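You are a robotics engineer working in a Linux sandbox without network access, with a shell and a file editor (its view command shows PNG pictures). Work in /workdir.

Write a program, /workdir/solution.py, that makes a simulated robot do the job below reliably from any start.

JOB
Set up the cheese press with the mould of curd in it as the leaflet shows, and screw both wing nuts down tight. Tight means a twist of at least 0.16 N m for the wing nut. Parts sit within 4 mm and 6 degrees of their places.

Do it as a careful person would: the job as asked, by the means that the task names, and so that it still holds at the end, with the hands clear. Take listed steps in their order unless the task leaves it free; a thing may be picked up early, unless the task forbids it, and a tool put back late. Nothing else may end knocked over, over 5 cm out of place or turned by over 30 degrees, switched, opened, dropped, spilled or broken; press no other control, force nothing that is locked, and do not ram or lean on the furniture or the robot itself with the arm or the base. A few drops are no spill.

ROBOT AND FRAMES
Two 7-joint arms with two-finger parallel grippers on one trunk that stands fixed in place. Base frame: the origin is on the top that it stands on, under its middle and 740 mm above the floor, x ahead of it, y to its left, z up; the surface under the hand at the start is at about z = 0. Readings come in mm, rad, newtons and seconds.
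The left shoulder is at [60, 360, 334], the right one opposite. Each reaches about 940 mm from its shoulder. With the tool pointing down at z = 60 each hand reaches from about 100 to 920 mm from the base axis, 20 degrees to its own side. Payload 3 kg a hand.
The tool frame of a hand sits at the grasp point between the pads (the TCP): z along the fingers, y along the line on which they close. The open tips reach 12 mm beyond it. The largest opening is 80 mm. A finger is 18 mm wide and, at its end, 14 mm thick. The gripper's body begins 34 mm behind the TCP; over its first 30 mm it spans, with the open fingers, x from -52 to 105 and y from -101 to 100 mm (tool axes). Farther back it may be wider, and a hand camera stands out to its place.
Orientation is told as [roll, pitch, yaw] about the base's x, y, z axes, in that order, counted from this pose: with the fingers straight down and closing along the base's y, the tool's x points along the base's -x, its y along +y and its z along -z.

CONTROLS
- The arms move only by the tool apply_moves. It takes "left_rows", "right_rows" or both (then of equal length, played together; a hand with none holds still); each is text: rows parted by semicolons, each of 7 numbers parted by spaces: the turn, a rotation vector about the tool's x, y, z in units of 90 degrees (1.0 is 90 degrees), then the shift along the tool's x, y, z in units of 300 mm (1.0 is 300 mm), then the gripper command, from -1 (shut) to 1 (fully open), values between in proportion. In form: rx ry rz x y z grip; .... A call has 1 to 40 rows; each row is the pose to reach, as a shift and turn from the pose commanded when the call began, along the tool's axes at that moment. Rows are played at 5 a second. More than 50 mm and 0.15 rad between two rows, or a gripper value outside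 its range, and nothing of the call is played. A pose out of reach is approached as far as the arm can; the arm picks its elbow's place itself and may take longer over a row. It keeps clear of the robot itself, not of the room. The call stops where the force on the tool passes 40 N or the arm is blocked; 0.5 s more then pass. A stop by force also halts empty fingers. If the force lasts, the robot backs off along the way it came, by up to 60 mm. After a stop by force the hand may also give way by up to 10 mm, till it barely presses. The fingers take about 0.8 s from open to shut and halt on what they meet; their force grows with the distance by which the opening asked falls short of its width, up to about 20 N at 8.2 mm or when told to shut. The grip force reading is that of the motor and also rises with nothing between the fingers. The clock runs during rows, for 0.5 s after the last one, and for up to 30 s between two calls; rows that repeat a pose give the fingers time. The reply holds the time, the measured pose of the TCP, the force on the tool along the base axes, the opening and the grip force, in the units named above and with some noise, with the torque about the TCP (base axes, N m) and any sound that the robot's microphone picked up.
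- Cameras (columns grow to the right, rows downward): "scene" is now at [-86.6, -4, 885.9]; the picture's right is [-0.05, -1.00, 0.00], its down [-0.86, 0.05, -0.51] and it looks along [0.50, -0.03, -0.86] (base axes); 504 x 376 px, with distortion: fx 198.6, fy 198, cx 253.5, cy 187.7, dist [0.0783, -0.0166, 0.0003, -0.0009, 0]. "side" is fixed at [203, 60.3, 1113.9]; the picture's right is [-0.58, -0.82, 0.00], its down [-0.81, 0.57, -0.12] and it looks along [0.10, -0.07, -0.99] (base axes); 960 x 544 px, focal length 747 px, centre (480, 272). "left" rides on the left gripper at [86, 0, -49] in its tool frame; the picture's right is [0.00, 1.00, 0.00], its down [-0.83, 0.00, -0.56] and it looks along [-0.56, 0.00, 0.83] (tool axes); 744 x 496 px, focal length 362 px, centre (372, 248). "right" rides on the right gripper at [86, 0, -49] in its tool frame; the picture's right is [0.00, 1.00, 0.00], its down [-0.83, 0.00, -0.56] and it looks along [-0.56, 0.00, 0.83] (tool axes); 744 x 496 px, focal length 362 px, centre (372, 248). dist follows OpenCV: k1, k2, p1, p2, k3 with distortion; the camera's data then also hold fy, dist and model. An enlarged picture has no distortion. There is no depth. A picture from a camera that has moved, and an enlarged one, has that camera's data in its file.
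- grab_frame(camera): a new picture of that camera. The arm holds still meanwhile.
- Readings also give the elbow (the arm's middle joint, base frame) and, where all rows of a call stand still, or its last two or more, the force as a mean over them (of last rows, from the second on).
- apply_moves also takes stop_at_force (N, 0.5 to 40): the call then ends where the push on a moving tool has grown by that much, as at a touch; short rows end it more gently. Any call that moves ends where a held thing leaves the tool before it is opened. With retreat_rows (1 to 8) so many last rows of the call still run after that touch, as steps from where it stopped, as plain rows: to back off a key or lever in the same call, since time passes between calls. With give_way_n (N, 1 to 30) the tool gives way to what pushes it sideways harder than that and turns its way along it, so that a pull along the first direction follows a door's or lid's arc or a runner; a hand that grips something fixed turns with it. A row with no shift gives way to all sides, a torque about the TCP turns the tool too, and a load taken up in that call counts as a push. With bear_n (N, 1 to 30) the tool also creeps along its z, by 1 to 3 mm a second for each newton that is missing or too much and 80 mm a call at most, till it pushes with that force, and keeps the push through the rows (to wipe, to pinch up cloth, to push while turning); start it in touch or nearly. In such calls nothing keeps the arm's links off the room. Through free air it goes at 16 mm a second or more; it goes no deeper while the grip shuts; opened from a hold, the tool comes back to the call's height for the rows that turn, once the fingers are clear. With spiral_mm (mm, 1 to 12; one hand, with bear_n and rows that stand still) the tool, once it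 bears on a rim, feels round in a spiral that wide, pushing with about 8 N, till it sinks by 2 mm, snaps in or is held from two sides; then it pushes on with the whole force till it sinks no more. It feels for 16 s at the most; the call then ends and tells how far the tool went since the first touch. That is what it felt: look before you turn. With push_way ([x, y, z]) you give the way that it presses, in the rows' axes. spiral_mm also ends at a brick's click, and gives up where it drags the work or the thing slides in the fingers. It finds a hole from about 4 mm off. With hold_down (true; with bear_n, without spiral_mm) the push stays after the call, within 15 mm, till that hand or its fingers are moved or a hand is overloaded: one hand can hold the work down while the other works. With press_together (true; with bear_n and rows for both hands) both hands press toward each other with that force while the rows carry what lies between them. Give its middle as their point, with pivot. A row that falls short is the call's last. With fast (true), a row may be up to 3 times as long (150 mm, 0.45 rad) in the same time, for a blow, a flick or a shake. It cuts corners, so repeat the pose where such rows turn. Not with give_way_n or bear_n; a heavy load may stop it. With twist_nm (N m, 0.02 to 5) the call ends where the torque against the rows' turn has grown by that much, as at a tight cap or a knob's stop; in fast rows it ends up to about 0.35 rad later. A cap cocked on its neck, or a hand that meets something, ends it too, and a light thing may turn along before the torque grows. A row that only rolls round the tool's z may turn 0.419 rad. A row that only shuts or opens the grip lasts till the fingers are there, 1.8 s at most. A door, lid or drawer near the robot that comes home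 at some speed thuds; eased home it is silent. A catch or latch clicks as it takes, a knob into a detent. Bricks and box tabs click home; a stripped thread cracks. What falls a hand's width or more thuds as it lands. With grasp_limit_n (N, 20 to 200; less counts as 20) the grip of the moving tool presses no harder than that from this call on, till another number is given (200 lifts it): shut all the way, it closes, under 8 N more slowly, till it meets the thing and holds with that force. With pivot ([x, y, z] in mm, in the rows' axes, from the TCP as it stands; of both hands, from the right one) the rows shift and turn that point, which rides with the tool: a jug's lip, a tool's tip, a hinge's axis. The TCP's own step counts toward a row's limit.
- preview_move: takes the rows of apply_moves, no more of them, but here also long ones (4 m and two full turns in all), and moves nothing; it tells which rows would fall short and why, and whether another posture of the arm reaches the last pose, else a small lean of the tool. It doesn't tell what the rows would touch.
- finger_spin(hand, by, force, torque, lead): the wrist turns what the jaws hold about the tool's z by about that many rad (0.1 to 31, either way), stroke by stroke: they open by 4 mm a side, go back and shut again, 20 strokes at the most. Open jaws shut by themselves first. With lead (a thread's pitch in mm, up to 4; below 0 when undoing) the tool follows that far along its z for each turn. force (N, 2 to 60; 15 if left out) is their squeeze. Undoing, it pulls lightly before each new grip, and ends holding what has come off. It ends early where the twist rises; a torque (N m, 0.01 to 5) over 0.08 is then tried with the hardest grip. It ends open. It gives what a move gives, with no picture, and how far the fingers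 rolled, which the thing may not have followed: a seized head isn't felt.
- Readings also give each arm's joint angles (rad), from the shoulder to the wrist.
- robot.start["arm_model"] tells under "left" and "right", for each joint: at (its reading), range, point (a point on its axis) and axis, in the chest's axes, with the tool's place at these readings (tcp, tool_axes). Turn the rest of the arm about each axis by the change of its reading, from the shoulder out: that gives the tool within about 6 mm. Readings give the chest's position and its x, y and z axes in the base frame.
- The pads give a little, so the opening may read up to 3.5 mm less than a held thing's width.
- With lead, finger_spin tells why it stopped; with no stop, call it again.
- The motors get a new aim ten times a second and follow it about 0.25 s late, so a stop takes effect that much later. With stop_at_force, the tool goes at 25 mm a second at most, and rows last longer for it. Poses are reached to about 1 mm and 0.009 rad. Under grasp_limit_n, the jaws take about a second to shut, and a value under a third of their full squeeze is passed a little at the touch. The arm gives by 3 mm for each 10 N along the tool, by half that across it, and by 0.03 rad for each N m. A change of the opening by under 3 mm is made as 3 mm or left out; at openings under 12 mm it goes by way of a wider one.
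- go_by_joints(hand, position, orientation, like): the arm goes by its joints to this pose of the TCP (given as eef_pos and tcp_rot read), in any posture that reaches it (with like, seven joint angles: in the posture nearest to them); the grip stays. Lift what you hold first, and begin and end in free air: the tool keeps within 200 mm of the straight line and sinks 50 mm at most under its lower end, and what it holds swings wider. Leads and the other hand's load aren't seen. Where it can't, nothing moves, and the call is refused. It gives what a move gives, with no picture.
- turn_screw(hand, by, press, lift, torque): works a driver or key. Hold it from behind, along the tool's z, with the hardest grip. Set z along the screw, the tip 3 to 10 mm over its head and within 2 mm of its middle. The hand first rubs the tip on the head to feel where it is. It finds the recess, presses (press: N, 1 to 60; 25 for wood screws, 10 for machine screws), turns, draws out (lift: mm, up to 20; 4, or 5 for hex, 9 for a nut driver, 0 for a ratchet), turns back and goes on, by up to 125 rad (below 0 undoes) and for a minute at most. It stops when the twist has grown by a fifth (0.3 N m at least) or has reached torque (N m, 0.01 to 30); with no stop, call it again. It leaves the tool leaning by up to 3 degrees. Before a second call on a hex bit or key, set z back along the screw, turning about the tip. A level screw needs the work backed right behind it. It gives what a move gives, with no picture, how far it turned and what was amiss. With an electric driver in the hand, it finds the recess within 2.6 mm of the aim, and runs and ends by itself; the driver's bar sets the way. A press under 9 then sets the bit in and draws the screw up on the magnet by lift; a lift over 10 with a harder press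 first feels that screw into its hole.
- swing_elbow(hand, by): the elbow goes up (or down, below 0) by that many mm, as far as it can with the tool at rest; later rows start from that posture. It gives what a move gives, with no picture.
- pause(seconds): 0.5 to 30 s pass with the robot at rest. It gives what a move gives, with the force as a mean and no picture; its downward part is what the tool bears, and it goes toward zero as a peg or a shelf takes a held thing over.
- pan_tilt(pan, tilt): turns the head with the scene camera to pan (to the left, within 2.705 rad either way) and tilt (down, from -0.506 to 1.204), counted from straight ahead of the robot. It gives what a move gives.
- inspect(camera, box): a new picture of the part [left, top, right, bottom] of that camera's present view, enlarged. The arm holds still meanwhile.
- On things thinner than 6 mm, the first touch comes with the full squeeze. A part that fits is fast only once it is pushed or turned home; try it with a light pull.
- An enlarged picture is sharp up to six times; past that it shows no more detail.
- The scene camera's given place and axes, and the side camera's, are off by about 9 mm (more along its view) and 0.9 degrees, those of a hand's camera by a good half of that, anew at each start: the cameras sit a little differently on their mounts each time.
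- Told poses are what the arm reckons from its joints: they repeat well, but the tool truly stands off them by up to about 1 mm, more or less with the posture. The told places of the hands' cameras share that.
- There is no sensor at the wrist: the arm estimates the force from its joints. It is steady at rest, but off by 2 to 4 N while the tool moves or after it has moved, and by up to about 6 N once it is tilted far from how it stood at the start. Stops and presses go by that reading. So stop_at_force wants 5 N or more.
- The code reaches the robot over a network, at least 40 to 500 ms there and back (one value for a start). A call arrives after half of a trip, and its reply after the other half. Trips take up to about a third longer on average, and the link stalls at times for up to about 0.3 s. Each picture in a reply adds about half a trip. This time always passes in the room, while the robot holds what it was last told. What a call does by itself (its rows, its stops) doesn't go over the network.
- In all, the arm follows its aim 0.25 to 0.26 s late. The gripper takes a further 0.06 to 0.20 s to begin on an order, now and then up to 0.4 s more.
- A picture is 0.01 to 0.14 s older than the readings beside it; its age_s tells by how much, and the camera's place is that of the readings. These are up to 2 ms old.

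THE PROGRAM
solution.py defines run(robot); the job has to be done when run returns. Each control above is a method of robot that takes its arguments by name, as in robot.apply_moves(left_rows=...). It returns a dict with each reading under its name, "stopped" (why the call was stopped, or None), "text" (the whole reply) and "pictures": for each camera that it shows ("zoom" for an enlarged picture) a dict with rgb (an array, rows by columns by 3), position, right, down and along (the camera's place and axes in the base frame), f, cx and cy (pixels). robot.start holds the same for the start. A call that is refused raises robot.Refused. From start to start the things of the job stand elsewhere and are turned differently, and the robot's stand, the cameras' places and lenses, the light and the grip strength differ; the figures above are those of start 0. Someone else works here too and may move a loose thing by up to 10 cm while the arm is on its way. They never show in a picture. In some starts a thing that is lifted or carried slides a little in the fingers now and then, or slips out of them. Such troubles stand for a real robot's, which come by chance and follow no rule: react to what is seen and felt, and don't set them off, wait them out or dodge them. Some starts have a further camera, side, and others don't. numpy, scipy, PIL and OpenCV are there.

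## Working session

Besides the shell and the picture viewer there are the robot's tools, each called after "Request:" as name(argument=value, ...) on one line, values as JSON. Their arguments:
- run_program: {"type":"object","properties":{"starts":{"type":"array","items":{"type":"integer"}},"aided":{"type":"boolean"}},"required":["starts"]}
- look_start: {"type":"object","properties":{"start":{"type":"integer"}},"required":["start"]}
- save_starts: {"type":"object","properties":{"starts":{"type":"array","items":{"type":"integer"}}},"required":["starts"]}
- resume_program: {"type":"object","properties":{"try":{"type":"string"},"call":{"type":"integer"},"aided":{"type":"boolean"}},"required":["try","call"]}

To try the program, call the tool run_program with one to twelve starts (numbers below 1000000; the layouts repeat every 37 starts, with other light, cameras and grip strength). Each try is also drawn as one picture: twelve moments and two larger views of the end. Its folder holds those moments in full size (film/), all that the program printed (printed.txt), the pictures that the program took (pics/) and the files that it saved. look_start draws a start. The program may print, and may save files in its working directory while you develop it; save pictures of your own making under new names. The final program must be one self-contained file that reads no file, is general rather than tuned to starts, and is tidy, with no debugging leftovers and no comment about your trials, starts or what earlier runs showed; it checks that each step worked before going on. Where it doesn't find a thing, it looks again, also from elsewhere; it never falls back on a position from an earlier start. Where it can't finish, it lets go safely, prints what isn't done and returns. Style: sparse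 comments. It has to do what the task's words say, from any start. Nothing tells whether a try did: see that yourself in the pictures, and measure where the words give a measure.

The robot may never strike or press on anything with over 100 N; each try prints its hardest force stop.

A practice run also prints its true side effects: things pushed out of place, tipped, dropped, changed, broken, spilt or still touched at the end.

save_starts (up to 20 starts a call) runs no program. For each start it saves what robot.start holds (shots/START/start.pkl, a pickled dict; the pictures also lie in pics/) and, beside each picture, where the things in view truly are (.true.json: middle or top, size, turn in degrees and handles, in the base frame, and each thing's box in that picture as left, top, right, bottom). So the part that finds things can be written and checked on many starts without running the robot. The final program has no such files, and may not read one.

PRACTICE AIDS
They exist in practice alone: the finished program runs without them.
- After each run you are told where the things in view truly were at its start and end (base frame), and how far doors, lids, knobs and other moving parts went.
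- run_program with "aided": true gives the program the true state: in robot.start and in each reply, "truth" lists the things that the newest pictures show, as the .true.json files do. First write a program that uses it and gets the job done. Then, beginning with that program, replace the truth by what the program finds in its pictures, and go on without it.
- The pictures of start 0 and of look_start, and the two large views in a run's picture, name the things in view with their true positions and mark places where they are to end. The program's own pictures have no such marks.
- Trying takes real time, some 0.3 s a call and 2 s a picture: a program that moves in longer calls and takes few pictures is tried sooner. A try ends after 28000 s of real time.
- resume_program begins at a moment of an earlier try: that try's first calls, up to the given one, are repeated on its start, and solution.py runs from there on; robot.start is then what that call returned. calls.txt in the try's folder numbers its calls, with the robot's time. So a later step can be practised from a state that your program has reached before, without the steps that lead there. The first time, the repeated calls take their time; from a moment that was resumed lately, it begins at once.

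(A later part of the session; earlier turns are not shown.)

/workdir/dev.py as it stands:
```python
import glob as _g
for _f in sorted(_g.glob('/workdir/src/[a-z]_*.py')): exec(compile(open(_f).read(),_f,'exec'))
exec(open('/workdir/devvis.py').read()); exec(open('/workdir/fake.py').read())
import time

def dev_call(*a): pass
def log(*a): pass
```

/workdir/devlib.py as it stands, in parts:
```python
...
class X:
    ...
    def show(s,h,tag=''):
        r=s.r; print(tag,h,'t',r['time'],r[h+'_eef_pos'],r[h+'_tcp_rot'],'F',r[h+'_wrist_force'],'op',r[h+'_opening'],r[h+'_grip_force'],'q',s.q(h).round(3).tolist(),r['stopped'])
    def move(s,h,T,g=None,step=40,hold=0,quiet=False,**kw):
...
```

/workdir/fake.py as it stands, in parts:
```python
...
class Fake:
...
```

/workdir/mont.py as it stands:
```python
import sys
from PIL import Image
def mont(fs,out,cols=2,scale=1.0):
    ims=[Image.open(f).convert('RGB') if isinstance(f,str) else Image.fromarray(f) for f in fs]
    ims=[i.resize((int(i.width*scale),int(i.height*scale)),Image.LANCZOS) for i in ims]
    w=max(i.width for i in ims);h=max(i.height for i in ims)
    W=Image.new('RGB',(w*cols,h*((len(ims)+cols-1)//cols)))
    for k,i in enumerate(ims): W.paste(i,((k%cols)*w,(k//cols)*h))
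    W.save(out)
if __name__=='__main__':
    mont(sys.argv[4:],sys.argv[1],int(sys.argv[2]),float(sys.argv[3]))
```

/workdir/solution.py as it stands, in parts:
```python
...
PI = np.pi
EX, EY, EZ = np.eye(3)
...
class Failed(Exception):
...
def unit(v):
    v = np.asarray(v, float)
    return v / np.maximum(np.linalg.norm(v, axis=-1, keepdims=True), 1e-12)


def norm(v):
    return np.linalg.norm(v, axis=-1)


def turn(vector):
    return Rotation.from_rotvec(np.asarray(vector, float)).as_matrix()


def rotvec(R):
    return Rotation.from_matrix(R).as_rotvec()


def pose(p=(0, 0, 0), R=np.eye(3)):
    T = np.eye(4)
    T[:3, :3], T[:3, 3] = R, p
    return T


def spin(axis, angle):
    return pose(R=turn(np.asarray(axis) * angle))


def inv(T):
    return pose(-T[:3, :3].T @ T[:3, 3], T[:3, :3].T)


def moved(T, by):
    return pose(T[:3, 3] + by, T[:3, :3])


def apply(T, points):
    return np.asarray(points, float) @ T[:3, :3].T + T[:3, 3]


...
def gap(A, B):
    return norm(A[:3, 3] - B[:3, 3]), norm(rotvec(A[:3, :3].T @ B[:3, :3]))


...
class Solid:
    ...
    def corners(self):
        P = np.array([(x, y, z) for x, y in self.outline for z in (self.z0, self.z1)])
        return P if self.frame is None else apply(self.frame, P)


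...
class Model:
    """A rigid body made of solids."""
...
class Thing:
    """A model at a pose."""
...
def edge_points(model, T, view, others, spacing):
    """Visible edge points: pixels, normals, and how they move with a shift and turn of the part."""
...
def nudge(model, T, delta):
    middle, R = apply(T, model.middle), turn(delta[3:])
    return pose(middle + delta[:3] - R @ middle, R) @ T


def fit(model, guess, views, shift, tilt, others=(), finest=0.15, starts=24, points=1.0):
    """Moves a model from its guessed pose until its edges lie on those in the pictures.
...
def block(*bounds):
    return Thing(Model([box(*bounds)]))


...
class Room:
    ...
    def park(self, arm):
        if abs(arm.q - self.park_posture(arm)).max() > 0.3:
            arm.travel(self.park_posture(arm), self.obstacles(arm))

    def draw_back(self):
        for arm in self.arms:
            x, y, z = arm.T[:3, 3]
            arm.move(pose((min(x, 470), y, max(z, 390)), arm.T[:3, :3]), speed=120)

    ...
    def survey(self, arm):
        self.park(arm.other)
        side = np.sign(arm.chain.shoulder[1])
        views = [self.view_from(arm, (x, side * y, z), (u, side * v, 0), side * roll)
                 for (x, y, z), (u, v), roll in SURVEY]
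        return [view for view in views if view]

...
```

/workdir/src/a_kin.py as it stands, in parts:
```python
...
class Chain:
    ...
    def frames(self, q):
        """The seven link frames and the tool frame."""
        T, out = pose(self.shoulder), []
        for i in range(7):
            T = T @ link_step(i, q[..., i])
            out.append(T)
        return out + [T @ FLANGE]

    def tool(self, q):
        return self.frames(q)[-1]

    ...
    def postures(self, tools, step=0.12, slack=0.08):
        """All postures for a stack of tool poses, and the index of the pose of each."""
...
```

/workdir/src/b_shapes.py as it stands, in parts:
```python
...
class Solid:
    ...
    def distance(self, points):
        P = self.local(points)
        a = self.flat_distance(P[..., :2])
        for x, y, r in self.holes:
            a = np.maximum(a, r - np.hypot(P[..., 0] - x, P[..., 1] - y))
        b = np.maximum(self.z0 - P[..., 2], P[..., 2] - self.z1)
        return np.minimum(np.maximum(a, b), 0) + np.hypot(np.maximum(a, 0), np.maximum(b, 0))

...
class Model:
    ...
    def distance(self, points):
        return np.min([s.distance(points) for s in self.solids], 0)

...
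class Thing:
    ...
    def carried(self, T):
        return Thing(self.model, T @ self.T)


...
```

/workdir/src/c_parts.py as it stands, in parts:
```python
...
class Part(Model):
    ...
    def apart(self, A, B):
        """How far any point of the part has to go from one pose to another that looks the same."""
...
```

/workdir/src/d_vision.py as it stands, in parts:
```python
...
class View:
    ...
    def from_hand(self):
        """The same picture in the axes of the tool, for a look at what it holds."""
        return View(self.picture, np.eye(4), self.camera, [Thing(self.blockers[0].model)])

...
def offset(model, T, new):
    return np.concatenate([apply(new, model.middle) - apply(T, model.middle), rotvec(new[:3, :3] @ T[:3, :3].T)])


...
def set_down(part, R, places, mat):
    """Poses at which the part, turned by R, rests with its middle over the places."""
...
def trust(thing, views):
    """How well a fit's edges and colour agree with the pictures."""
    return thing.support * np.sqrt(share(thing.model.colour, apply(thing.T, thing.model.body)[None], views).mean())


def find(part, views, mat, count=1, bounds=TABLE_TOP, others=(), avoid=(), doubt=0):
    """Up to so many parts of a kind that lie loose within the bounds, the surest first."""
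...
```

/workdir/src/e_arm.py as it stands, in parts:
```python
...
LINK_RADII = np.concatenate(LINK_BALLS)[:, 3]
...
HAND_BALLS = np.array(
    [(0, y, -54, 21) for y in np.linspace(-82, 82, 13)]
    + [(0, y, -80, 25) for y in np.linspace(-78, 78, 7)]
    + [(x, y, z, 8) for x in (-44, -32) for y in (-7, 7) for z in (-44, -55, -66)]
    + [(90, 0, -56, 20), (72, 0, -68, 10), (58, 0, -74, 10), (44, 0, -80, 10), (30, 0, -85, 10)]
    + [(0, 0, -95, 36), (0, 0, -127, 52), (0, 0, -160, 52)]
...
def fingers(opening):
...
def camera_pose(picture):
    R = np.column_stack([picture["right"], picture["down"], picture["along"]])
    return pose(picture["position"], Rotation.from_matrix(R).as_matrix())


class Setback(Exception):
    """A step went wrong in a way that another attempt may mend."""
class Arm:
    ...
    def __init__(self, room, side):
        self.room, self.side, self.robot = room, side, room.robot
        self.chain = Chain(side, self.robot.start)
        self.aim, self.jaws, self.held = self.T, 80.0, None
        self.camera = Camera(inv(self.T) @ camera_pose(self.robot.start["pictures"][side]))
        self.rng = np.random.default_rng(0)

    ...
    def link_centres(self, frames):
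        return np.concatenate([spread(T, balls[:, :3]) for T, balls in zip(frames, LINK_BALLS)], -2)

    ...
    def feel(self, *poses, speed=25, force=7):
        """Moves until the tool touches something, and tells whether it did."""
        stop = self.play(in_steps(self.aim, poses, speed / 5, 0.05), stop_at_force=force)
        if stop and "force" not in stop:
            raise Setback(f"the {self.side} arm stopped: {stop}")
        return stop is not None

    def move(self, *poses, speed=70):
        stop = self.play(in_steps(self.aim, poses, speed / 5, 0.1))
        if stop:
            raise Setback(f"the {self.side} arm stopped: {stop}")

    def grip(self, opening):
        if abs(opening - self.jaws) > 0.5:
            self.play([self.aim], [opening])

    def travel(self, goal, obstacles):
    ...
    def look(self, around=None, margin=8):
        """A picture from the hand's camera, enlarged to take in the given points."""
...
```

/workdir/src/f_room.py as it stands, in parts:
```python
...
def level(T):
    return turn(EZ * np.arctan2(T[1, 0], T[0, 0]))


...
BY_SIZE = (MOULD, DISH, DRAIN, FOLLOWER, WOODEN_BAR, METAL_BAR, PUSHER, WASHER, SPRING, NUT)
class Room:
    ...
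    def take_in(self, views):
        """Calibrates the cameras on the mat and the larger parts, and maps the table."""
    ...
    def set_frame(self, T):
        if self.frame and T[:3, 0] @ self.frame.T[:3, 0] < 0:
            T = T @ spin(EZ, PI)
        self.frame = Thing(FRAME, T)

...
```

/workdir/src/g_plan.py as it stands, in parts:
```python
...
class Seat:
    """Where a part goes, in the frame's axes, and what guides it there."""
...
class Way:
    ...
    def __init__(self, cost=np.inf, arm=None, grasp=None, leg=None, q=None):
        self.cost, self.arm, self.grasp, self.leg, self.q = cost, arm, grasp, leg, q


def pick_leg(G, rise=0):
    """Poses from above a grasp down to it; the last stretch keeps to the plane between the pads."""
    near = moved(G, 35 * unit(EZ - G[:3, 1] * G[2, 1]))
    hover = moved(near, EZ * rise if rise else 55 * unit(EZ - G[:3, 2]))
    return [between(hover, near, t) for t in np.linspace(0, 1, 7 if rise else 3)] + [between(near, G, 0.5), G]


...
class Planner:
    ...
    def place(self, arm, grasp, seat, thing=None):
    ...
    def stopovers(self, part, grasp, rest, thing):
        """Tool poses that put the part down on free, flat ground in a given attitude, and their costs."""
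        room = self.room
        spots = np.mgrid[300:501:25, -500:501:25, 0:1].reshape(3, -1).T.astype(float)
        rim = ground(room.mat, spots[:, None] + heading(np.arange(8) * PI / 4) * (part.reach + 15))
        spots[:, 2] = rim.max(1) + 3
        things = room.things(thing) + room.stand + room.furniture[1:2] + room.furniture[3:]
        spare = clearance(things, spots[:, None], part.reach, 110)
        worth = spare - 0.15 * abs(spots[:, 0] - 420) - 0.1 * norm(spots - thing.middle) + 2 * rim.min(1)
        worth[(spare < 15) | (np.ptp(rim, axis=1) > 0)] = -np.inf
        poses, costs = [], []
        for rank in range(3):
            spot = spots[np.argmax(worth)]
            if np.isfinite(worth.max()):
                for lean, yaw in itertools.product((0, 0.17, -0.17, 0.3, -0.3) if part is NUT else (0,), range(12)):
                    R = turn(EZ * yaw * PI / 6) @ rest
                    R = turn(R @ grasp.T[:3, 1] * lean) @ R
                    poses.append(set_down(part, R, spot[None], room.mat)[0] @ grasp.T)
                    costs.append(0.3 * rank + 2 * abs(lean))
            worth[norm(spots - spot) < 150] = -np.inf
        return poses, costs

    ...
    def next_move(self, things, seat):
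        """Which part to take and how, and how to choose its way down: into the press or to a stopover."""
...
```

```bash
cd /workdir; cat > src/h_job.py <<'EOF'


# ----------------------------------------------------------------- the job

class Moved(Setback):
    """A thing lies elsewhere than was planned for."""


def swing(a, b):
    """The least rotation that takes one direction to another."""
    axis = np.cross(a, b)
    return turn(unit(axis) * np.arctan2(norm(axis), a @ b))


def nearest_alike(part, T, near, spins=False):
    """Of the poses at which the part looks as it does at T, the one nearest to another pose."""
    if not (part.round or spins):
        return min(T @ part.alike, key=lambda option: gap(option, near)[1])
    if part.flip is not None and T[:3, 2] @ near[:3, 2] < 0:
        T = T @ part.flip
    return pose(T[:3, 3], swing(near[:3, 2], T[:3, 2]) @ near[:3, :3])


def refit(thing, views, others, shift=2.5, tilt=0.06):
    """Fits a part afresh; one that lies all but flat is taken to lie flat."""
    part = thing.model
    turns = [spin(EZ, k * PI / 2) for k in range(4 if part is SPRING else 1)]
    found = max((fit(part, thing.T @ S, views, shift, tilt, others) for S in turns), key=lambda f: f.support)
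    up = np.round(found.T[2, :3] * (1, 1, 1))
    if part.round and not up[2]:
        up = unit(found.T[2, :3] * (1, 1, 0))
    if up.any() and unit(up) @ found.T[2, :3] > np.cos(0.015 + 0.8 / part.reach):
        T = nudge(part, found.T, np.r_[0, 0, 0, rotvec(swing(found.T[:3, :3] @ unit(up), EZ))])
        flat = fit(part, T, views, 0.8, (1e-4, 1e-4, 0.02), others)
        if flat.support > 0.9 * found.support:
            return flat
    return found


class Job:
    def __init__(self, robot):
        self.room = Room(robot)
        self.planner = Planner(self.room)

    # Taking a part

    def locate(self, arm, thing, views):
        """Looks at a loose part from where the hand is, and tells where it now lies."""
        room, part = self.room, thing.model
        others = room.things(thing)
        view = arm.look(thing.corners(), 10)
        seen = refit(thing, [view], others)
        dev_snap("locate", view, seen, trust(seen, [view]))  #dev
        if trust(seen, [view]) < 0.33 or norm(seen.middle - thing.middle) > 4:
            views[:] = [arm.look()]
            bounds = thing.middle[:2] + np.array([[-150], [150]])
            options = [seen] + [refit(found, views, others) for found in room.find(part, views, 1, bounds, thing)]
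            seen = max(options, key=lambda option: trust(option, views))
            dev_snap("search", views[0], seen, trust(seen, views))  #dev
            if trust(seen, views) < 0.2:
                room.loose.remove(thing)
                raise Moved(f"the {part.name} is no longer where it was")
        if norm(seen.middle - thing.middle) > 4 + 4 * (not views):
            views.clear()
        views.append(view)
        if len(views) > 1:
            seen = refit(seen, views, others, 1.5, 0.04)
        room.loose[room.loose.index(thing)] = seen
        if part.apart(seen.T, thing.T) > 10 + part.reach / 10:
            raise Moved(f"the {part.name} has moved")
        return seen

    def pick(self, thing, way):
        room, arm, grasp, part = self.room, way.arm, way.grasp, thing.model
        room.park(arm.other)
        arm.grip(grasp.ajar)
        room.travel(arm, way.q)
        views, G = [], way.leg[-1]
        for stage in ("hover", "near"):
            thing = self.locate(arm, thing, views)
            G = nearest_alike(part, thing.T, G @ inv(grasp.T)) @ grasp.T
            if stage == "hover":
                arm.move(pick_leg(G)[-3])
        log("pick", part.name, arm.side, thing.middle, "tilt", np.degrees(np.arccos(min(thing.T[2, 2], 1))))  #dev
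        if arm.feel(*pick_leg(G)[-2:]):
            arm.move(pick_leg(G)[-3], speed=40)
            raise Setback(f"the fingers met something on their way to the {part.name}")
        slip = inv(arm.T) @ G
        arm.grip(80 if grasp.inside else 0)
        arm.move(arm.aim)
        log("opening", arm.opening, grasp.width)  #dev
        if abs(arm.opening - grasp.width) > 3:
            arm.grip(grasp.ajar)
            arm.move(pick_leg(G)[-3], speed=40)
            raise Setback(f"the fingers missed the {part.name}")
        centred = pose(slip[:3, 3] * (1, 0, 1), turn(rotvec(slip[:3, :3]) * EY))
        arm.held, arm.grasp = Thing(part, centred @ inv(G) @ thing.T), grasp
        room.loose.remove(thing)
        arm.move(moved(G, EZ * 25), speed=40)
        arm.move(moved(way.leg[0], G[:3, 3] - way.leg[-1][:3, 3]))
        self.check_hold(arm)

    def check_hold(self, arm, view=None):
        """Measures how the part sits in the fingers."""
        part, T = arm.held.model, arm.held.T
        view = (view or arm.look(apply(arm.T, arm.held.corners()), 6)).from_hand()
        firm, loose = fit(part, T, [view], (0.6, 1, 0.3), 0.01), fit(part, T, [view], 3, 0.08)
        arm.held = loose if loose.support > 1.1 * firm.support + 0.02 else firm
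        dev_snap("hold", view, arm.held, firm.support, loose.support, offset(part, T, firm.T), offset(part, T, loose.T))  #dev
        if trust(arm.held, [view]) < 0.15 or abs(arm.opening - arm.grasp.width) > 3.5:
            raise Setback(f"the {part.name} isn't held as it should be")

    def let_go(self, arm):
        thing = arm.held.carried(arm.T)
        arm.held = None
        arm.grip(arm.grasp.ajar)
        arm.move(arm.aim)
        return thing

    def put_down(self, arm, rests):
        room, part = self.room, arm.held.model
        way = self.planner.put_down(arm, arm.grasp, rests, arm.held.carried(arm.T))
        if way.q is None:
            raise Setback(f"there is no room to put the {part.name} down")
        room.travel(arm, way.q)
        self.check_hold(arm)
        T = nearest_alike(part, way.leg[-1] @ inv(arm.grasp.T), arm.T @ arm.held.T)
        leg = pick_leg(moved(way.leg[-1], EZ * (Thing(part, T).low[2] - arm.held.carried(way.leg[-1]).low[2])))
        arm.move(leg[-3])
        arm.feel(moved(leg[-1], EZ * 4)) or arm.feel(leg[-1], speed=8)
        thing = self.let_go(arm)
        arm.move(leg[-3], leg[0], speed=50)
        R = thing.T[:3, :3]
        R = swing(R[:, 2], EZ) @ R if R[2, 2] > 0.9 else R
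        room.loose.append(Thing(part, set_down(part, R, thing.middle[None], room.mat)[0]))

    # Putting it into the press

    def track_press(self, view):
        room, before = self.room, self.room.frame
        press = Model([Thing(FRAME)] + room.stacked)
        found = fit(press, before.T, [view], (3, 3, 0.05), (1e-4, 1e-4, 0.015), room.loose, finest=0.3)
        dev_snap("press", view, found, offset(press, before.T, found.T))  #dev
        if found.support < 0.3:
            raise Moved("the press isn't where it was")
        room.set_frame(found.T)

    def sight_seat(self, seat, views):
        """Where the seat is, by pictures of its guide."""
        room = self.room
        guide = seat.guide.carried(room.frame.T)
        others = room.press()[1:] if seat.rods else room.press()[:-1]
        found = fit(guide.model, guide.T, views, (1.5, 1.5, 0.7), (1e-4, 1e-4, 0.002), others, finest=0.12, points=2)
        dev_snap("guide", views[-1], found, offset(guide.model, guide.T, found.T), others=others)  #dev
        return found.T @ seat.guide.back @ seat.T

    def install(self, arm, seat):
        room, part = self.room, seat.part
        way = self.planner.place(arm, arm.grasp, seat)
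        if way.q is None:
            raise Setback(f"the {part.name} can't be put in as it is held")
        room.travel(arm, way.q)
        self.track_press(arm.look())
        views = []
        for T in way.leg[:2]:
            arm.move(T)
            views.append(arm.look(apply(room.frame.T, seat.guide.corners()), 6))
        self.check_hold(arm)
        target, up = self.sight_seat(seat, views), room.frame.T[:3, 2]

        def tool_at(height):
            T = nearest_alike(part, moved(target, up * height), way.leg[2] @ arm.held.T, part is NUT)
            return T @ arm.held.back

        arm.move(tool_at(ROD_TOP + 28 - seat.z), tool_at(seat.entry + 14), speed=60)
        views.append(arm.look(np.vstack([apply(room.frame.T, seat.guide.corners()), apply(arm.T, arm.held.corners())]), 5))
        self.check_hold(arm, views[-1])
        target = self.sight_seat(seat, views)
        arm.move(tool_at(seat.entry + 10), tool_at(seat.entry + 4), speed=30)
        drop = (room.frame.back @ way.bottom @ inv(arm.grasp.T))[2, 3] - seat.z
        for goal, speed in ((seat.entry - 4, 6), (drop + 4, 25), (drop - 3 * (drop < 1), 6)):
            if goal < up @ ((arm.aim @ arm.held.T)[:3, 3] - target[:3, 3]) + part.height and arm.feel(tool_at(goal), speed=speed):
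                break
        log("height", part.name, up @ (apply(arm.T @ arm.held.T, part.middle) - apply(target, part.middle)), "entry", seat.entry, "drop", drop)  #dev
        if part is NUT:
            raise Failed("nut")
        self.let_go(arm)
        arm.move(moved(arm.aim, up * (way.leg[2] - arm.aim)[:3, 3].dot(up)), speed=60)
        views = [arm.look(apply(target, part.corners), 12)]
        arm.move(way.leg[0])
        views.append(arm.look(apply(target, part.corners), 12))
        seen = refit(Thing(part, target), views, room.press(), 2, 0.03)
        dev_snap("seated", views[-1], seen, trust(seen, views), offset(part, target, seen.T), others=room.press())  #dev
        T = room.frame.back @ seen.T
        room.stacked.append(Thing(part, pose((*T[:2, 3], seat.z), level(T))))

    def do_step(self, index):
        room = self.room
        for _ in range(8):
            seat = Seat(index, room.stacked)
            try:
                things = [thing for thing in room.loose if thing.model is seat.part]
                thing, way, rests = self.planner.next_move(things, seat)
                self.pick(thing, way)
                if rests is None:
                    return self.install(way.arm, seat)
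                self.put_down(way.arm, rests)
            except Moved as trouble:
                log("SETBACK", trouble)  #dev
                if any(arm.held for arm in room.arms):
                    raise

    def run(self):
        room = self.room
        if not room.frame:
            room.draw_back()
            room.take_in(room.survey())
        for index in range(len(room.stacked), len(STEPS)):
            dev_state(self)  #dev
            self.do_step(index)


def run(robot):
    dev_job(robot).run()  #dev
EOF
python3 - <<'EOF'
s=open('/workdir/src/g_plan.py').read()
s=s.replace('''        self.cost, self.arm, self.grasp, self.leg, self.q = cost, arm, grasp, leg, q
''','''        self.cost, self.arm, self.grasp, self.leg, self.q = cost, arm, grasp, leg, q

    @property
    def bottom(self):
        return self.leg[np.argmin(self.leg[:, 2, 3].round(3))]
''')
open('/workdir/src/g_plan.py','w').write(s)
s=open('/workdir/src/e_arm.py').read()
s=s.replace("self.aim, self.jaws, self.held = self.T, 80.0, None","self.aim, self.jaws, self.held, self.grasp = self.T, 80.0, None, None")
open('/workdir/src/e_arm.py','w').write(s)
EOF
cat > devtail.py <<'EOF'


# ---- dev only
import pickle,base64,time as _time
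np.set_printoptions(suppress=True,precision=2,linewidth=220)
DEV={'n':0,'t':0,'snap':0,'text':0}
RESUME=None
def _f(a): return f'{a:.2f}' if isinstance(a,(float,np.floating)) else (str(np.r_[a[:3],np.degrees(a[3:])]) if isinstance(a,np.ndarray) and a.shape==(6,) else str(a))
def log(*a): print(f"[{DEV['t']:.0f}]",*map(_f,a),flush=True)
def dev_call(arm,control,args,reply):
    DEV['t']=reply['time']
    if reply.get('stopped'):
        log('  stop',control,reply['stopped'][:70],np.array(reply[arm.side+'_wrist_force']))
        if not DEV['text']: DEV['text']=1; print(reply['text'][:700])
    for l in reply['text'].split('\n'):
        if any(w in l.lower() for w in('sound','heard','thud','crack','click')): log('  SOUND',l[:120])
def dev_snap(name,view,thing,*a,others=()):
    DEV['snap']+=1; im=view.rgb.copy(); uv=edge_points(thing.model,thing.T,view,others,(0.35*thing.model.reach**.62+.3)/1.5)[0]
    for p in uv: cv2.circle(im,tuple((p*16).astype(int)),20,(255,0,255),-1,cv2.LINE_AA,4)
    cv2.putText(im,f"{DEV['snap']} {name}",(5,24),0,.8,(255,255,0),2); cv2.imwrite(f"s{DEV['snap']:03d}.jpg",im[...,::-1])
    log(f"  s{DEV['snap']}",name,f'{thing.support:.2f}/{thing.count}',*a)
PARTS={p.name:p for p in BY_SIZE}
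def dev_state(job):
    r=job.room; pk=lambda L:[(t.model.name,t.T) for t in L]
    st=dict(start={k:v for k,v in r.robot.start.items() if k not in('pictures','truth')},pics={a.side:{**r.robot.start['pictures'][a.side],'rgb':None} for a in r.arms},
        arms=[(a.camera.told,a.camera.mount,a.camera.tint,a.aim,a.jaws) for a in r.arms],mat=r.mat.T,frame=r.frame.T,loose=pk(r.loose),stacked=pk(r.stacked),
        furniture=[(np.c_[t.model.low,t.model.high].ravel(),t.T) for t in r.furniture],time=DEV['t'])
    pickle.dump(st,open(f'state{len(r.stacked)}.pkl','wb')); log('=== STEP',len(r.stacked),STEPS[min(len(r.stacked),14)][0].name)
def dev_job(robot):
    if RESUME is None: return Job(robot)
    st=pickle.loads(base64.b64decode(RESUME))
    class R:
        start={**st['start'],**robot.start,'pictures':{k:{**v,'rgb':np.zeros((496,744,3),np.uint8)} for k,v in st['pics'].items()}}
        def __getattr__(s,k): return getattr(robot,k)
    job=Job(R()); r=job.room
    for a,v in zip(r.arms,st['arms']): a.camera.told,a.camera.mount,a.camera.tint,a.aim,a.jaws=v
    r.mat,r.frame=Thing(MAT,st['mat']),Thing(FRAME,st['frame']); r.loose,r.stacked=([Thing(PARTS[n],T) for n,T in st[k]] for k in('loose','stacked'))
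    r.furniture=[block(*b,at=T) for b,T in st['furniture']]; DEV['t']=st['time']; return job
EOF
cat > build.sh <<'EOF'
#!/bin/bash
# build.sh            dev build;  build.sh final;  build.sh RUN STEP  (resume build; prints the call number)
cd /workdir
if [ "$1" = final ]; then cat src/[a-z]_*.py | grep -v '#dev$' > solution.py; exit; fi
cat src/[a-z]_*.py devtail.py > solution.py
if [ -n "$2" ]; then echo "RESUME='$(base64 -w0 runs/$1/state$2.pkl)'" >> solution.py
 python3 -c "import pickle;print('time',pickle.load(open('runs/$1/state$2.pkl','rb'))['time'])"; fi
[ -f extra.py ] && cat extra.py >> solution.py; true
EOF
./build.sh; python3 -c "exec(open('solution.py').read())"; head -5 runs/014_start39/calls.txt | cut -c1-200; tail -2 runs/014_start39/calls.txt | cut -c1-200
```

```text
1 1.6 s apply_moves
2 3.2 s apply_moves
3 5.8 s go_by_joints
4 7.7 s go_by_joints
5 10.0 s go_by_joints
27 42.8 s grab_frame
28 43.3 s preview_move
```

Request:
run_program(starts=[0])

```text
start 0: the program crashed; ended at 148 s after 94 calls; force stops 0; side effects: press grid is still touched; press frame is still touched; picture: runs/015_start0/film.png
truly, at the start (base frame, mm): cheese press frame middle [318.0, 40.0, 135.0], turned -90.0 degrees; whey dish middle [305.0, 325.0, 24.0], turned -90.0 degrees; drain plate middle [462.0, 325.0, 23.0], turned -90.0 degrees; mould of curd middle [472.0, -225.0, 55.0], turned -90.0 degrees; round follower middle [285.0, -220.0, 26.0], turned -90.0 degrees; pusher block middle [442.0, -374.0, 40.0], turned 29.0 degrees; wooden press bar middle [380.0, 208.0, 31.0], turned 0.0 degrees; metal top bar middle [380.0, -128.0, 26.0], turned 0.0 degrees; thick washer middle [260.0, -320.0, 24.0], turned -90.0 degrees; thick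 washer middle [366.0, -320.0, 24.0], turned -90.0 degrees; pressure spring middle [194.0, 180.0, 16.0], turned -24.0 degrees; thick washer middle [313.0, -320.0, 24.0], turned -90.0 degrees; thick washer middle [419.0, -320.0, 24.0], turned -90.0 degrees; pressure spring middle [336.0, 449.0, 28.0], turned -32.0 degrees; wing nut middle [420.0, 427.0, 24.0], turned -90.0 degrees; wing nut middle [490.0, 427.0, 24.0], turned -90.0 degrees
truly, at the end (base frame, mm): cheese press frame middle [318.0, 40.0, 135.0], turned -90.0 degrees; whey dish middle [319.0, 40.0, 55.0], turned 119.0 degrees; drain plate middle [320.0, 41.0, 85.0], turned 105.0 degrees; mould of curd middle [472.0, -225.0, 55.0], turned -90.0 degrees; round follower middle [285.0, -220.0, 26.0], turned -90.0 degrees; pusher block middle [442.0, -374.0, 40.0], turned 29.0 degrees; wooden press bar middle [380.0, 208.0, 31.0], turned 0.0 degrees; metal top bar middle [380.0, -128.0, 26.0], turned 0.0 degrees; thick washer middle [260.0, -320.0, 24.0], turned -90.0 degrees; thick washer middle [366.0, -320.0, 24.0], turned -90.0 degrees; pressure spring middle [194.0, 180.0, 16.0], turned -24.0 degrees; thick washer middle [313.0, -320.0, 24.0], turned -90.0 degrees; thick washer middle [419.0, -320.0, 24.0], turned -90.0 degrees; pressure spring middle [336.0, 449.0, 28.0], turned -32.0 degrees; wing nut middle [420.0, 427.0, 24.0], turned -90.0 degrees; wing nut middle [490.0, 427.0, 24.0], turned -90.0 degrees
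ft_opening: 79.9
left_grip_force: 0.0
left_joint angles: [-0.819, -0.552, -0.023, 2.149, -0.01, 1.545, 0.014]
left_elbow: [-6.0, 291.9, 646.0]
right_eef_pos: [256.7, 24.2, 69.0]
right_tcp_rot: [-0.017, 0.0, 1.829]
right_wrist_force: [-0.2, -1.3, -1.6]
right_wrist_torque: [-0.06, 0.01, 0.0]
right_opening: 4.3
right_grip_force: 19.9
right_joint angles: [1.635, 0.279, -0.457, 2.606, 0.382, 0.295, -1.002]
right_elbow: [85.9, -200.1, 617.0]
right joints allow a turn about the tool's z of: [3.491, -3.665]
chest position: [-0.1, -0.1, 334.0]

[99] height whey dish 1.64 entry 5.90 drop -0.00
[107]   s9 seated 0.62/432 0.58 [ 0.72  0.25  0.35 -0.11 -0.1  -0.  ]
[107] === STEP 1 drain plate
[121]   s10 locate 0.61/271 0.52
[122]   s11 locate 0.59/249 0.47
[122] pick drain plate left [462.12 326.21  23.26] tilt 0.00
[131] opening 73.30 73.60
[134]   s12 hold 0.59/166 0.59 0.60 [ 0.33  0.5  -0.26  0.03 -0.39 -0.  ] [ 0.34  0.5  -0.31  0.05 -0.41 -0.  ]
[138]   s13 press 0.66/218 [ 0.53 -0.94  0.    0.   -0.    0.26]
[141]   s14 hold 0.55/166 0.55 0.55 [ 0.   -0.05  0.01 -0.07 -0.06 -0.  ] [-0.   -0.05  0.02 -0.07 -0.07 -0.  ]
[141]   s15 guide 0.63/481 [ 0.27 -0.33  0.64 -0.   -0.   -0.  ]
[146]   s16 hold 0.56/166 0.56 0.56 [ 0.03  0.03 -0.05 -0.01  0.   -0.  ] [ 0.03  0.03 -0.05 -0.01  0.   -0.  ]
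[146]   s17 guide 0.58/612 [ 0.26 -0.33  0.59 -0.   -0.    0.  ]
[148]   stop apply_moves stopped in row 3 (left hand): the arm was blocked (hand on something o [ 1.6 -1.6 -0.1]
Traceback (most recent call last):
  File "solution.py", line 1725, in run
    dev_job(robot).run()  #dev
    ~~~~~~~~~~~~~~~~~~^^
  File "solution.py", line 1721, in run
    self.do_step(index)
    ~~~~~~~~~~~~^^^^^^^
  File "solution.py", line 1707, in do_step
    return self.install(way.arm, seat)
           ~~~~~~~~~~~~^^^^^^^^^^^^^^^
  File "solution.py", line 1680, in install
    arm.move(tool_at(seat.entry + 10), tool_at(seat.entry + 4), speed=30)
    ~~~~~~~~^^^^^^^^^^^^^^^^^^^^^^^^^^^^^^^^^^^^^^^^^^^^^^^^^^^^^^^^^^^^^
  File "solution.py", line 1158, in move
    raise Setback(f"the {self.side} arm stopped: {stop}")
<run_path>.Setback: the left arm stopped: stopped in row 3 (left hand): the arm was blocked (hand on something outside); the commanded pose is now the measured one
```

```bash
cd /workdir; wc -l src/*; head -22 runs/015_start0/printed.txt | cut -c1-260; ls runs/015_start0 runs/015_start0/film
```

```text
  191 src/a_kin.py
  224 src/b_shapes.py
   99 src/c_parts.py
  380 src/d_vision.py
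  310 src/e_arm.py
  143 src/f_room.py
  154 src/g_plan.py
  224 src/h_job.py
 1725 total
[40] === STEP 0 whey dish
[69]   s1 locate 0.54/226 0.51
[71]   s2 locate 0.53/177 0.49
[71] pick whey dish right [305.67 324.32  23.5 ] tilt 0.43
[75] opening 4.30 4
[78]   s3 hold 0.42/92 0.42 0.42 [-0.6   1.18  0.08 -0.56 -0.11 -0.  ] [-0.75  1.17  0.19 -0.58 -0.16 -0.  ]
[85]   s4 press 0.56/211 [-0.25  0.23  0.    0.   -0.   -0.04]
[88]   s5 hold 0.43/96 0.43 0.45 [-0.19  0.12  0.31 -0.19  0.08 -0.  ] [-0.71 -0.13  0.79 -0.08 -0.1   0.  ]
[88]   s6 guide 0.39/925 [0.02 0.22 0.01 0.   0.   0.  ]
[93]   s7 hold 0.42/94 0.42 0.45 [ 0.05  0.36 -0.1  -0.04  0.04 -0.  ] [ 0.01 -0.68  0.72  0.67  0.71 -0.01]
[93]   s8 guide 0.40/1118 [0.02 0.25 0.15 0.   0.   0.  ]
[99]   stop apply_moves stopped in row 6 (right hand): the force on the tool changed by as muc [-0.2 -1.3 -1.6]
time: 98.9
left_eef_pos: [310.6, 644.4, 511.2]
left_tcp_rot: [-0.002, 0.002, 0.85]
left_wrist_force: [-0.8, -0.5, 0.5]
left_wrist_torque: [0.07, 0.06, 0.02]
left_opening: 79.9
left_grip_force: 0.0
left_joint angles: [-0.819, -0.552, -0.023, 2.149, -0.01, 1.545, 0.014]
left_elbow: [-6.0, 291.9, 646.0]
right_eef_pos: [256.7, 24.2, 69.0]
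runs/015_start0:
calls.txt
film
film.png
pics
printed.txt
s001.jpg
s002.jpg
s003.jpg
s004.jpg
s005.jpg
s006.jpg
s007.jpg
s008.jpg
s009.jpg
s010.jpg
s011.jpg
s012.jpg
s013.jpg
s014.jpg
s015.jpg
s016.jpg
s017.jpg
solution.py
state0.pkl
state1.pkl

runs/015_start0/film:
00_0s.png
01_11s.png
02_23s.png
03_35s.png
04_61s.png
05_73s.png
06_80s.png
07_93s.png
08_105s.png
09_118s.png
10_138s.png
11_148s.png
```

View /workdir/runs/015_start0/film.png

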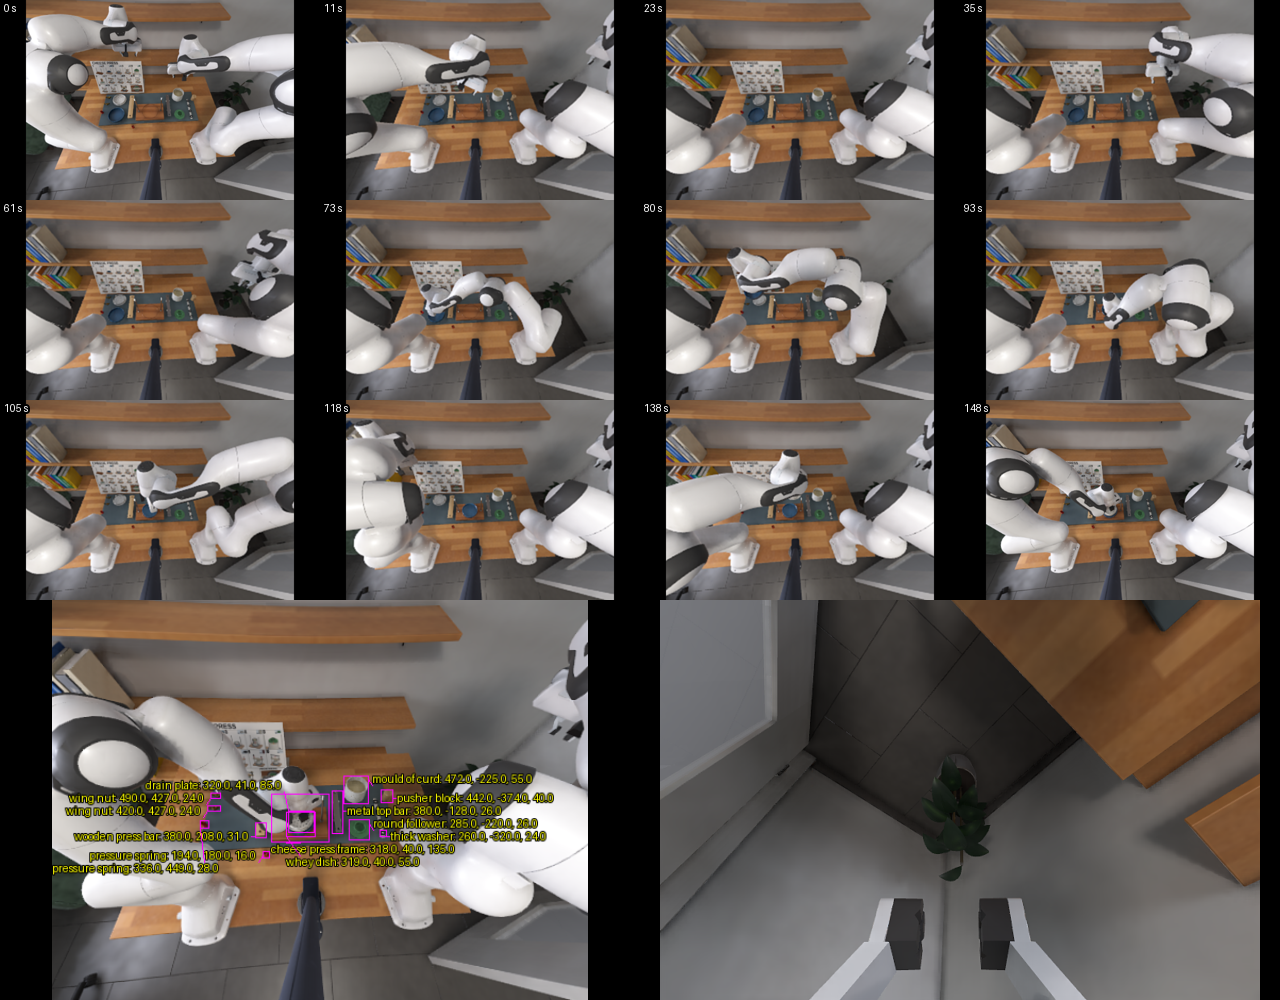

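```bash
cd /workdir; cat > /tmp/c.py <<'EOF'
exec(open('dev.py').read())
st=pickle.load(open('runs/015_start0/state1.pkl','rb')); f=sorted(glob.glob('runs/015_start0/pics/*zoom.json'))[-1]
c=json.load(open(f)); print(c.keys()); T=moved(camera_pose(c)@inv(st['arms'][0][0]),-EZ*8); print(T)
r=Room(Fake(0)); a=r.arms[0]; F=Thing(FRAME,st['frame'])
for x in (95,-95):
    p=apply(F.T,(x,0,245)); print('tip in tool',apply(inv(T),p))
q,i=a.chain.postures(T,.15)
for qq in q:
    fr=a.chain.frames(qq); d=F.distance(a.link_centres(fr))-LINK_RADII
    if d.min()>0: print(qq,d.min().round(),d.argmin(),[apply(inv(fr[k]),apply(F.T,(-95,0,245))).round() for k in(4,5)])
EOF
python3 /tmp/c.py; cat sph0.py | head -40
```

```text
dict_keys(['position', 'right', 'down', 'along', 'f', 'cx', 'cy', 'age_s'])
[[  0.865   0.501  -0.005 296.232]
 [  0.501  -0.865   0.004  80.801]
 [ -0.003  -0.006  -1.    298.866]
 [  0.      0.      0.      1.   ]]
tip in tool [ 47.01  -36.379  41.966]
tip in tool [-48.511 127.863  41.622]
[ 0.871  1.435 -2.056 -2.566  1.08   1.429  0.853] 171.0 0 [array([277.,  48., 179.]), array([ 216., -249.,  -48.])]
[ 1.059  1.124 -2.096 -2.598  0.901  1.703  1.003] 171.0 0 [array([217.,  28., 253.]), array([ 222., -249.,  -28.])]
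[ 1.242  0.897 -2.2   -2.626  0.723  1.888  1.153] 171.0 0 [array([166.,   8., 291.]), array([ 225., -249.,   -8.])]
[ 1.447  0.731 -2.36  -2.648  0.544  2.012  1.303] 171.0 0 [array([129., -13., 309.]), array([ 224., -249.,   13.])]
[ 1.688  0.616 -2.576 -2.665  0.362  2.09   1.453] 171.0 0 [array([106., -33., 315.]), array([ 221., -249.,   33.])]
[-2.595  1.454  2.057 -2.564 -1.091  1.409  2.653] 171.0 0 [array([ 262., -136.,   64.]), array([ 105., -249.,  136.])]
[-2.271 -1.435  1.085 -2.566  1.08   1.429  0.853] 171.0 0 [array([277.,  48., 179.]), array([ 216., -249.,  -48.])]
[-2.083 -1.124  1.045 -2.598  0.901  1.703  1.003] 171.0 0 [array([217.,  28., 253.]), array([ 222., -249.,  -28.])]
[-1.899 -0.897  0.941 -2.626  0.723  1.888  1.153] 171.0 0 [array([166.,   8., 291.]), array([ 225., -249.,   -8.])]
[-1.694 -0.731  0.782 -2.648  0.544  2.012  1.303] 171.0 0 [array([129., -13., 309.]), array([ 224., -249.,   13.])]
[-1.454 -0.616  0.566 -2.665  0.362  2.09   1.453] 171.0 0 [array([106., -33., 315.]), array([ 221., -249.,   33.])]
[-1.172 -0.548  0.297 -2.675  0.179  2.134  1.603] 171.0 0 [array([ 96., -53., 314.]), array([ 214., -249.,   53.])]
[-0.861 -0.525 -0.006 -2.678 -0.006  2.147  1.753] 171.0 0 [array([ 97., -71., 307.]), array([ 205., -249.,   71.])]
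[-0.551 -0.549 -0.308 -2.675 -0.19   2.132  1.903] 171.0 0 [array([108., -88., 296.]), array([ 193., -249.,   88.])]
[-0.271 -0.62  -0.575 -2.664 -0.373  2.086  2.053] 171.0 0 [array([ 128., -102.,  278.]), array([ 179., -249.,  102.])]
[-0.031 -0.737 -0.789 -2.647 -0.554  2.006  2.203] 171.0 0 [array([ 157., -115.,  252.]), array([ 162., -249.,  115.])]
[ 0.173 -0.905 -0.947 -2.624 -0.734  1.879  2.353] 171.0 0 [array([ 193., -125.,  213.]), array([ 145., -249.,  125.])]
[ 0.357 -1.137 -1.048 -2.596 -0.912  1.69   2.503] 171.0 0 [array([ 232., -132.,  154.]), array([ 125., -249.,  132.])]
[ 0.547 -1.454 -1.085 -2.564 -1.091  1.409  2.653] 171.0 0 [array([ 262., -136.,   64.]), array([ 105., -249.,  136.])]
from kin0 import *
from mont import mont
import sys
S={ 
0:[(0,0,-170,66),(0,0,-110,66),(0,-30,-50,66),(0,-70,0,62),(0,0,0,62)],
1:[(0,0,70,62),(0,-50,35,66),(0,-110,0,66),(0,-170,0,64)],
2:[(0,0,-100,62),(20,10,-55,64),(82,55,0,58),(50,35,-25,64),(82,10,0,58)],
3:[(0,0,55,58),(-40,35,30,64),(-82,75,0,64),(-82,115,0,62)],
4:[(0,0,-225,62),(0,30,-185,58),(0,65,-135,42),(0,85,-90,38),(0,92,-45,42),(0,80,0,52),(0,35,0,52)],
5:[(0,0,10,52),(45,10,5,52),(88,35,0,50),(88,-15,0,50)],
6:[(0,0,80,48),(-30,30,85,32),(-50,50,85,26)],
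}
ims=[]
for s,cam in [(0,'side'),(10,'scene'),(22,'scene'),(18,'scene'),(28,'side'),(3,'side')]:
    d=pickle.load(open(f'shots/{s}/start.pkl','rb')); c=d['pictures'][cam]; im=c['rgb'].copy()
    k=960/im.shape[1] if cam=='side' else 1.6; im=cv2.resize(im,None,fx=k,fy=k)
    for h in ('left','right'):
        Ts=fk(h,np.array(d[h+'_joint angles']))
        for i,L in S.items():
            for x,y,z,r in L:
                uv,zz=proj(c,(Ts[i]@[x,y,z,1])[:3])
                if zz>50: cv2.circle(im,tuple((uv*k).astype(int)),int(k*c['f']*r/zz),[(255,0,0),(0,200,0),(0,0,255)][i%3],1,cv2.LINE_AA)
    ims.append(im)
mont(ims,'v/a.png',2,1)
```

View /workdir/runs/015_start0/film/11_148s.png

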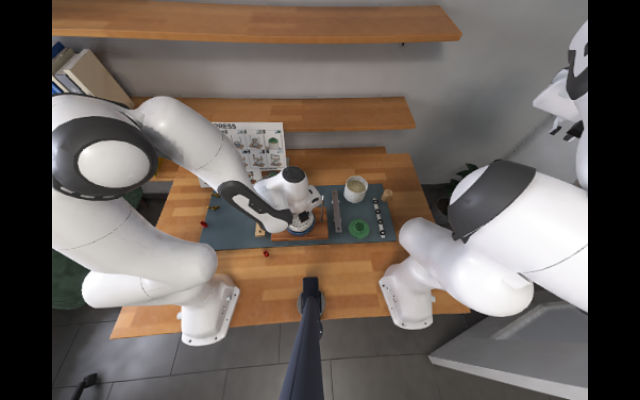

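```bash
cd /workdir; cat > /tmp/c.py <<'EOF'
exec(open('dev.py').read())
ims=[]
def pj(c,P):
    R=np.array([c['right'],c['down'],c['along']]); X=(P-c['position'])@R.T
    if 'dist' in c and c['dist'] is not None:
        K=np.array([[c['f'],0,c['cx']],[0,c.get('fy',c['f']),c['cy']],[0,0,1]]); return cv2.projectPoints(X,np.zeros(3),np.zeros(3),K,np.array(c['dist']))[0][:,0],X[:,2]
    return X[:,:2]*c['f']/X[:,2:]+(c['cx'],c['cy']),X[:,2]
for n in range(37):
    f=Fake(n); c=f.start['pictures'].get('side')
    if c is None: continue
    for h in('left','right'):
        T=f.ch[h].tool(f.q[h]); uv,z=pj(c,apply(T,[(0,0,-110)])); 
        if 110<uv[0,0]<850 and 100<uv[0,1]<440 and len(ims)<12:
            k=2.0; im=cv2.resize(c['rgb'],None,fx=k,fy=k,interpolation=cv2.INTER_CUBIC); B=HAND_BALLS[-7:]; u,d=pj(c,apply(T,B[:,:3]))
            for p,r,dd in zip(u,B[:,3],d): cv2.circle(im,tuple((p*k).astype(int)),int(k*c['f']*r/dd),(255,0,0),1,cv2.LINE_AA)
            a,_=pj(c,apply(T,[(0,0,-117),(100,0,-117),(0,100,-117)]))
            for e,col in((1,(255,0,255)),(2,(0,200,0))): cv2.line(im,tuple((a[0]*k).astype(int)),tuple((a[e]*k).astype(int)),col,1)
            ims.append(cv2.getRectSubPix(im,(520,520),tuple(map(float,uv[0]*k))))
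print(len(ims)); mont(ims[:8],'v/a.png',4,.85)
EOF
python3 /tmp/c.py
```

```text
12
```

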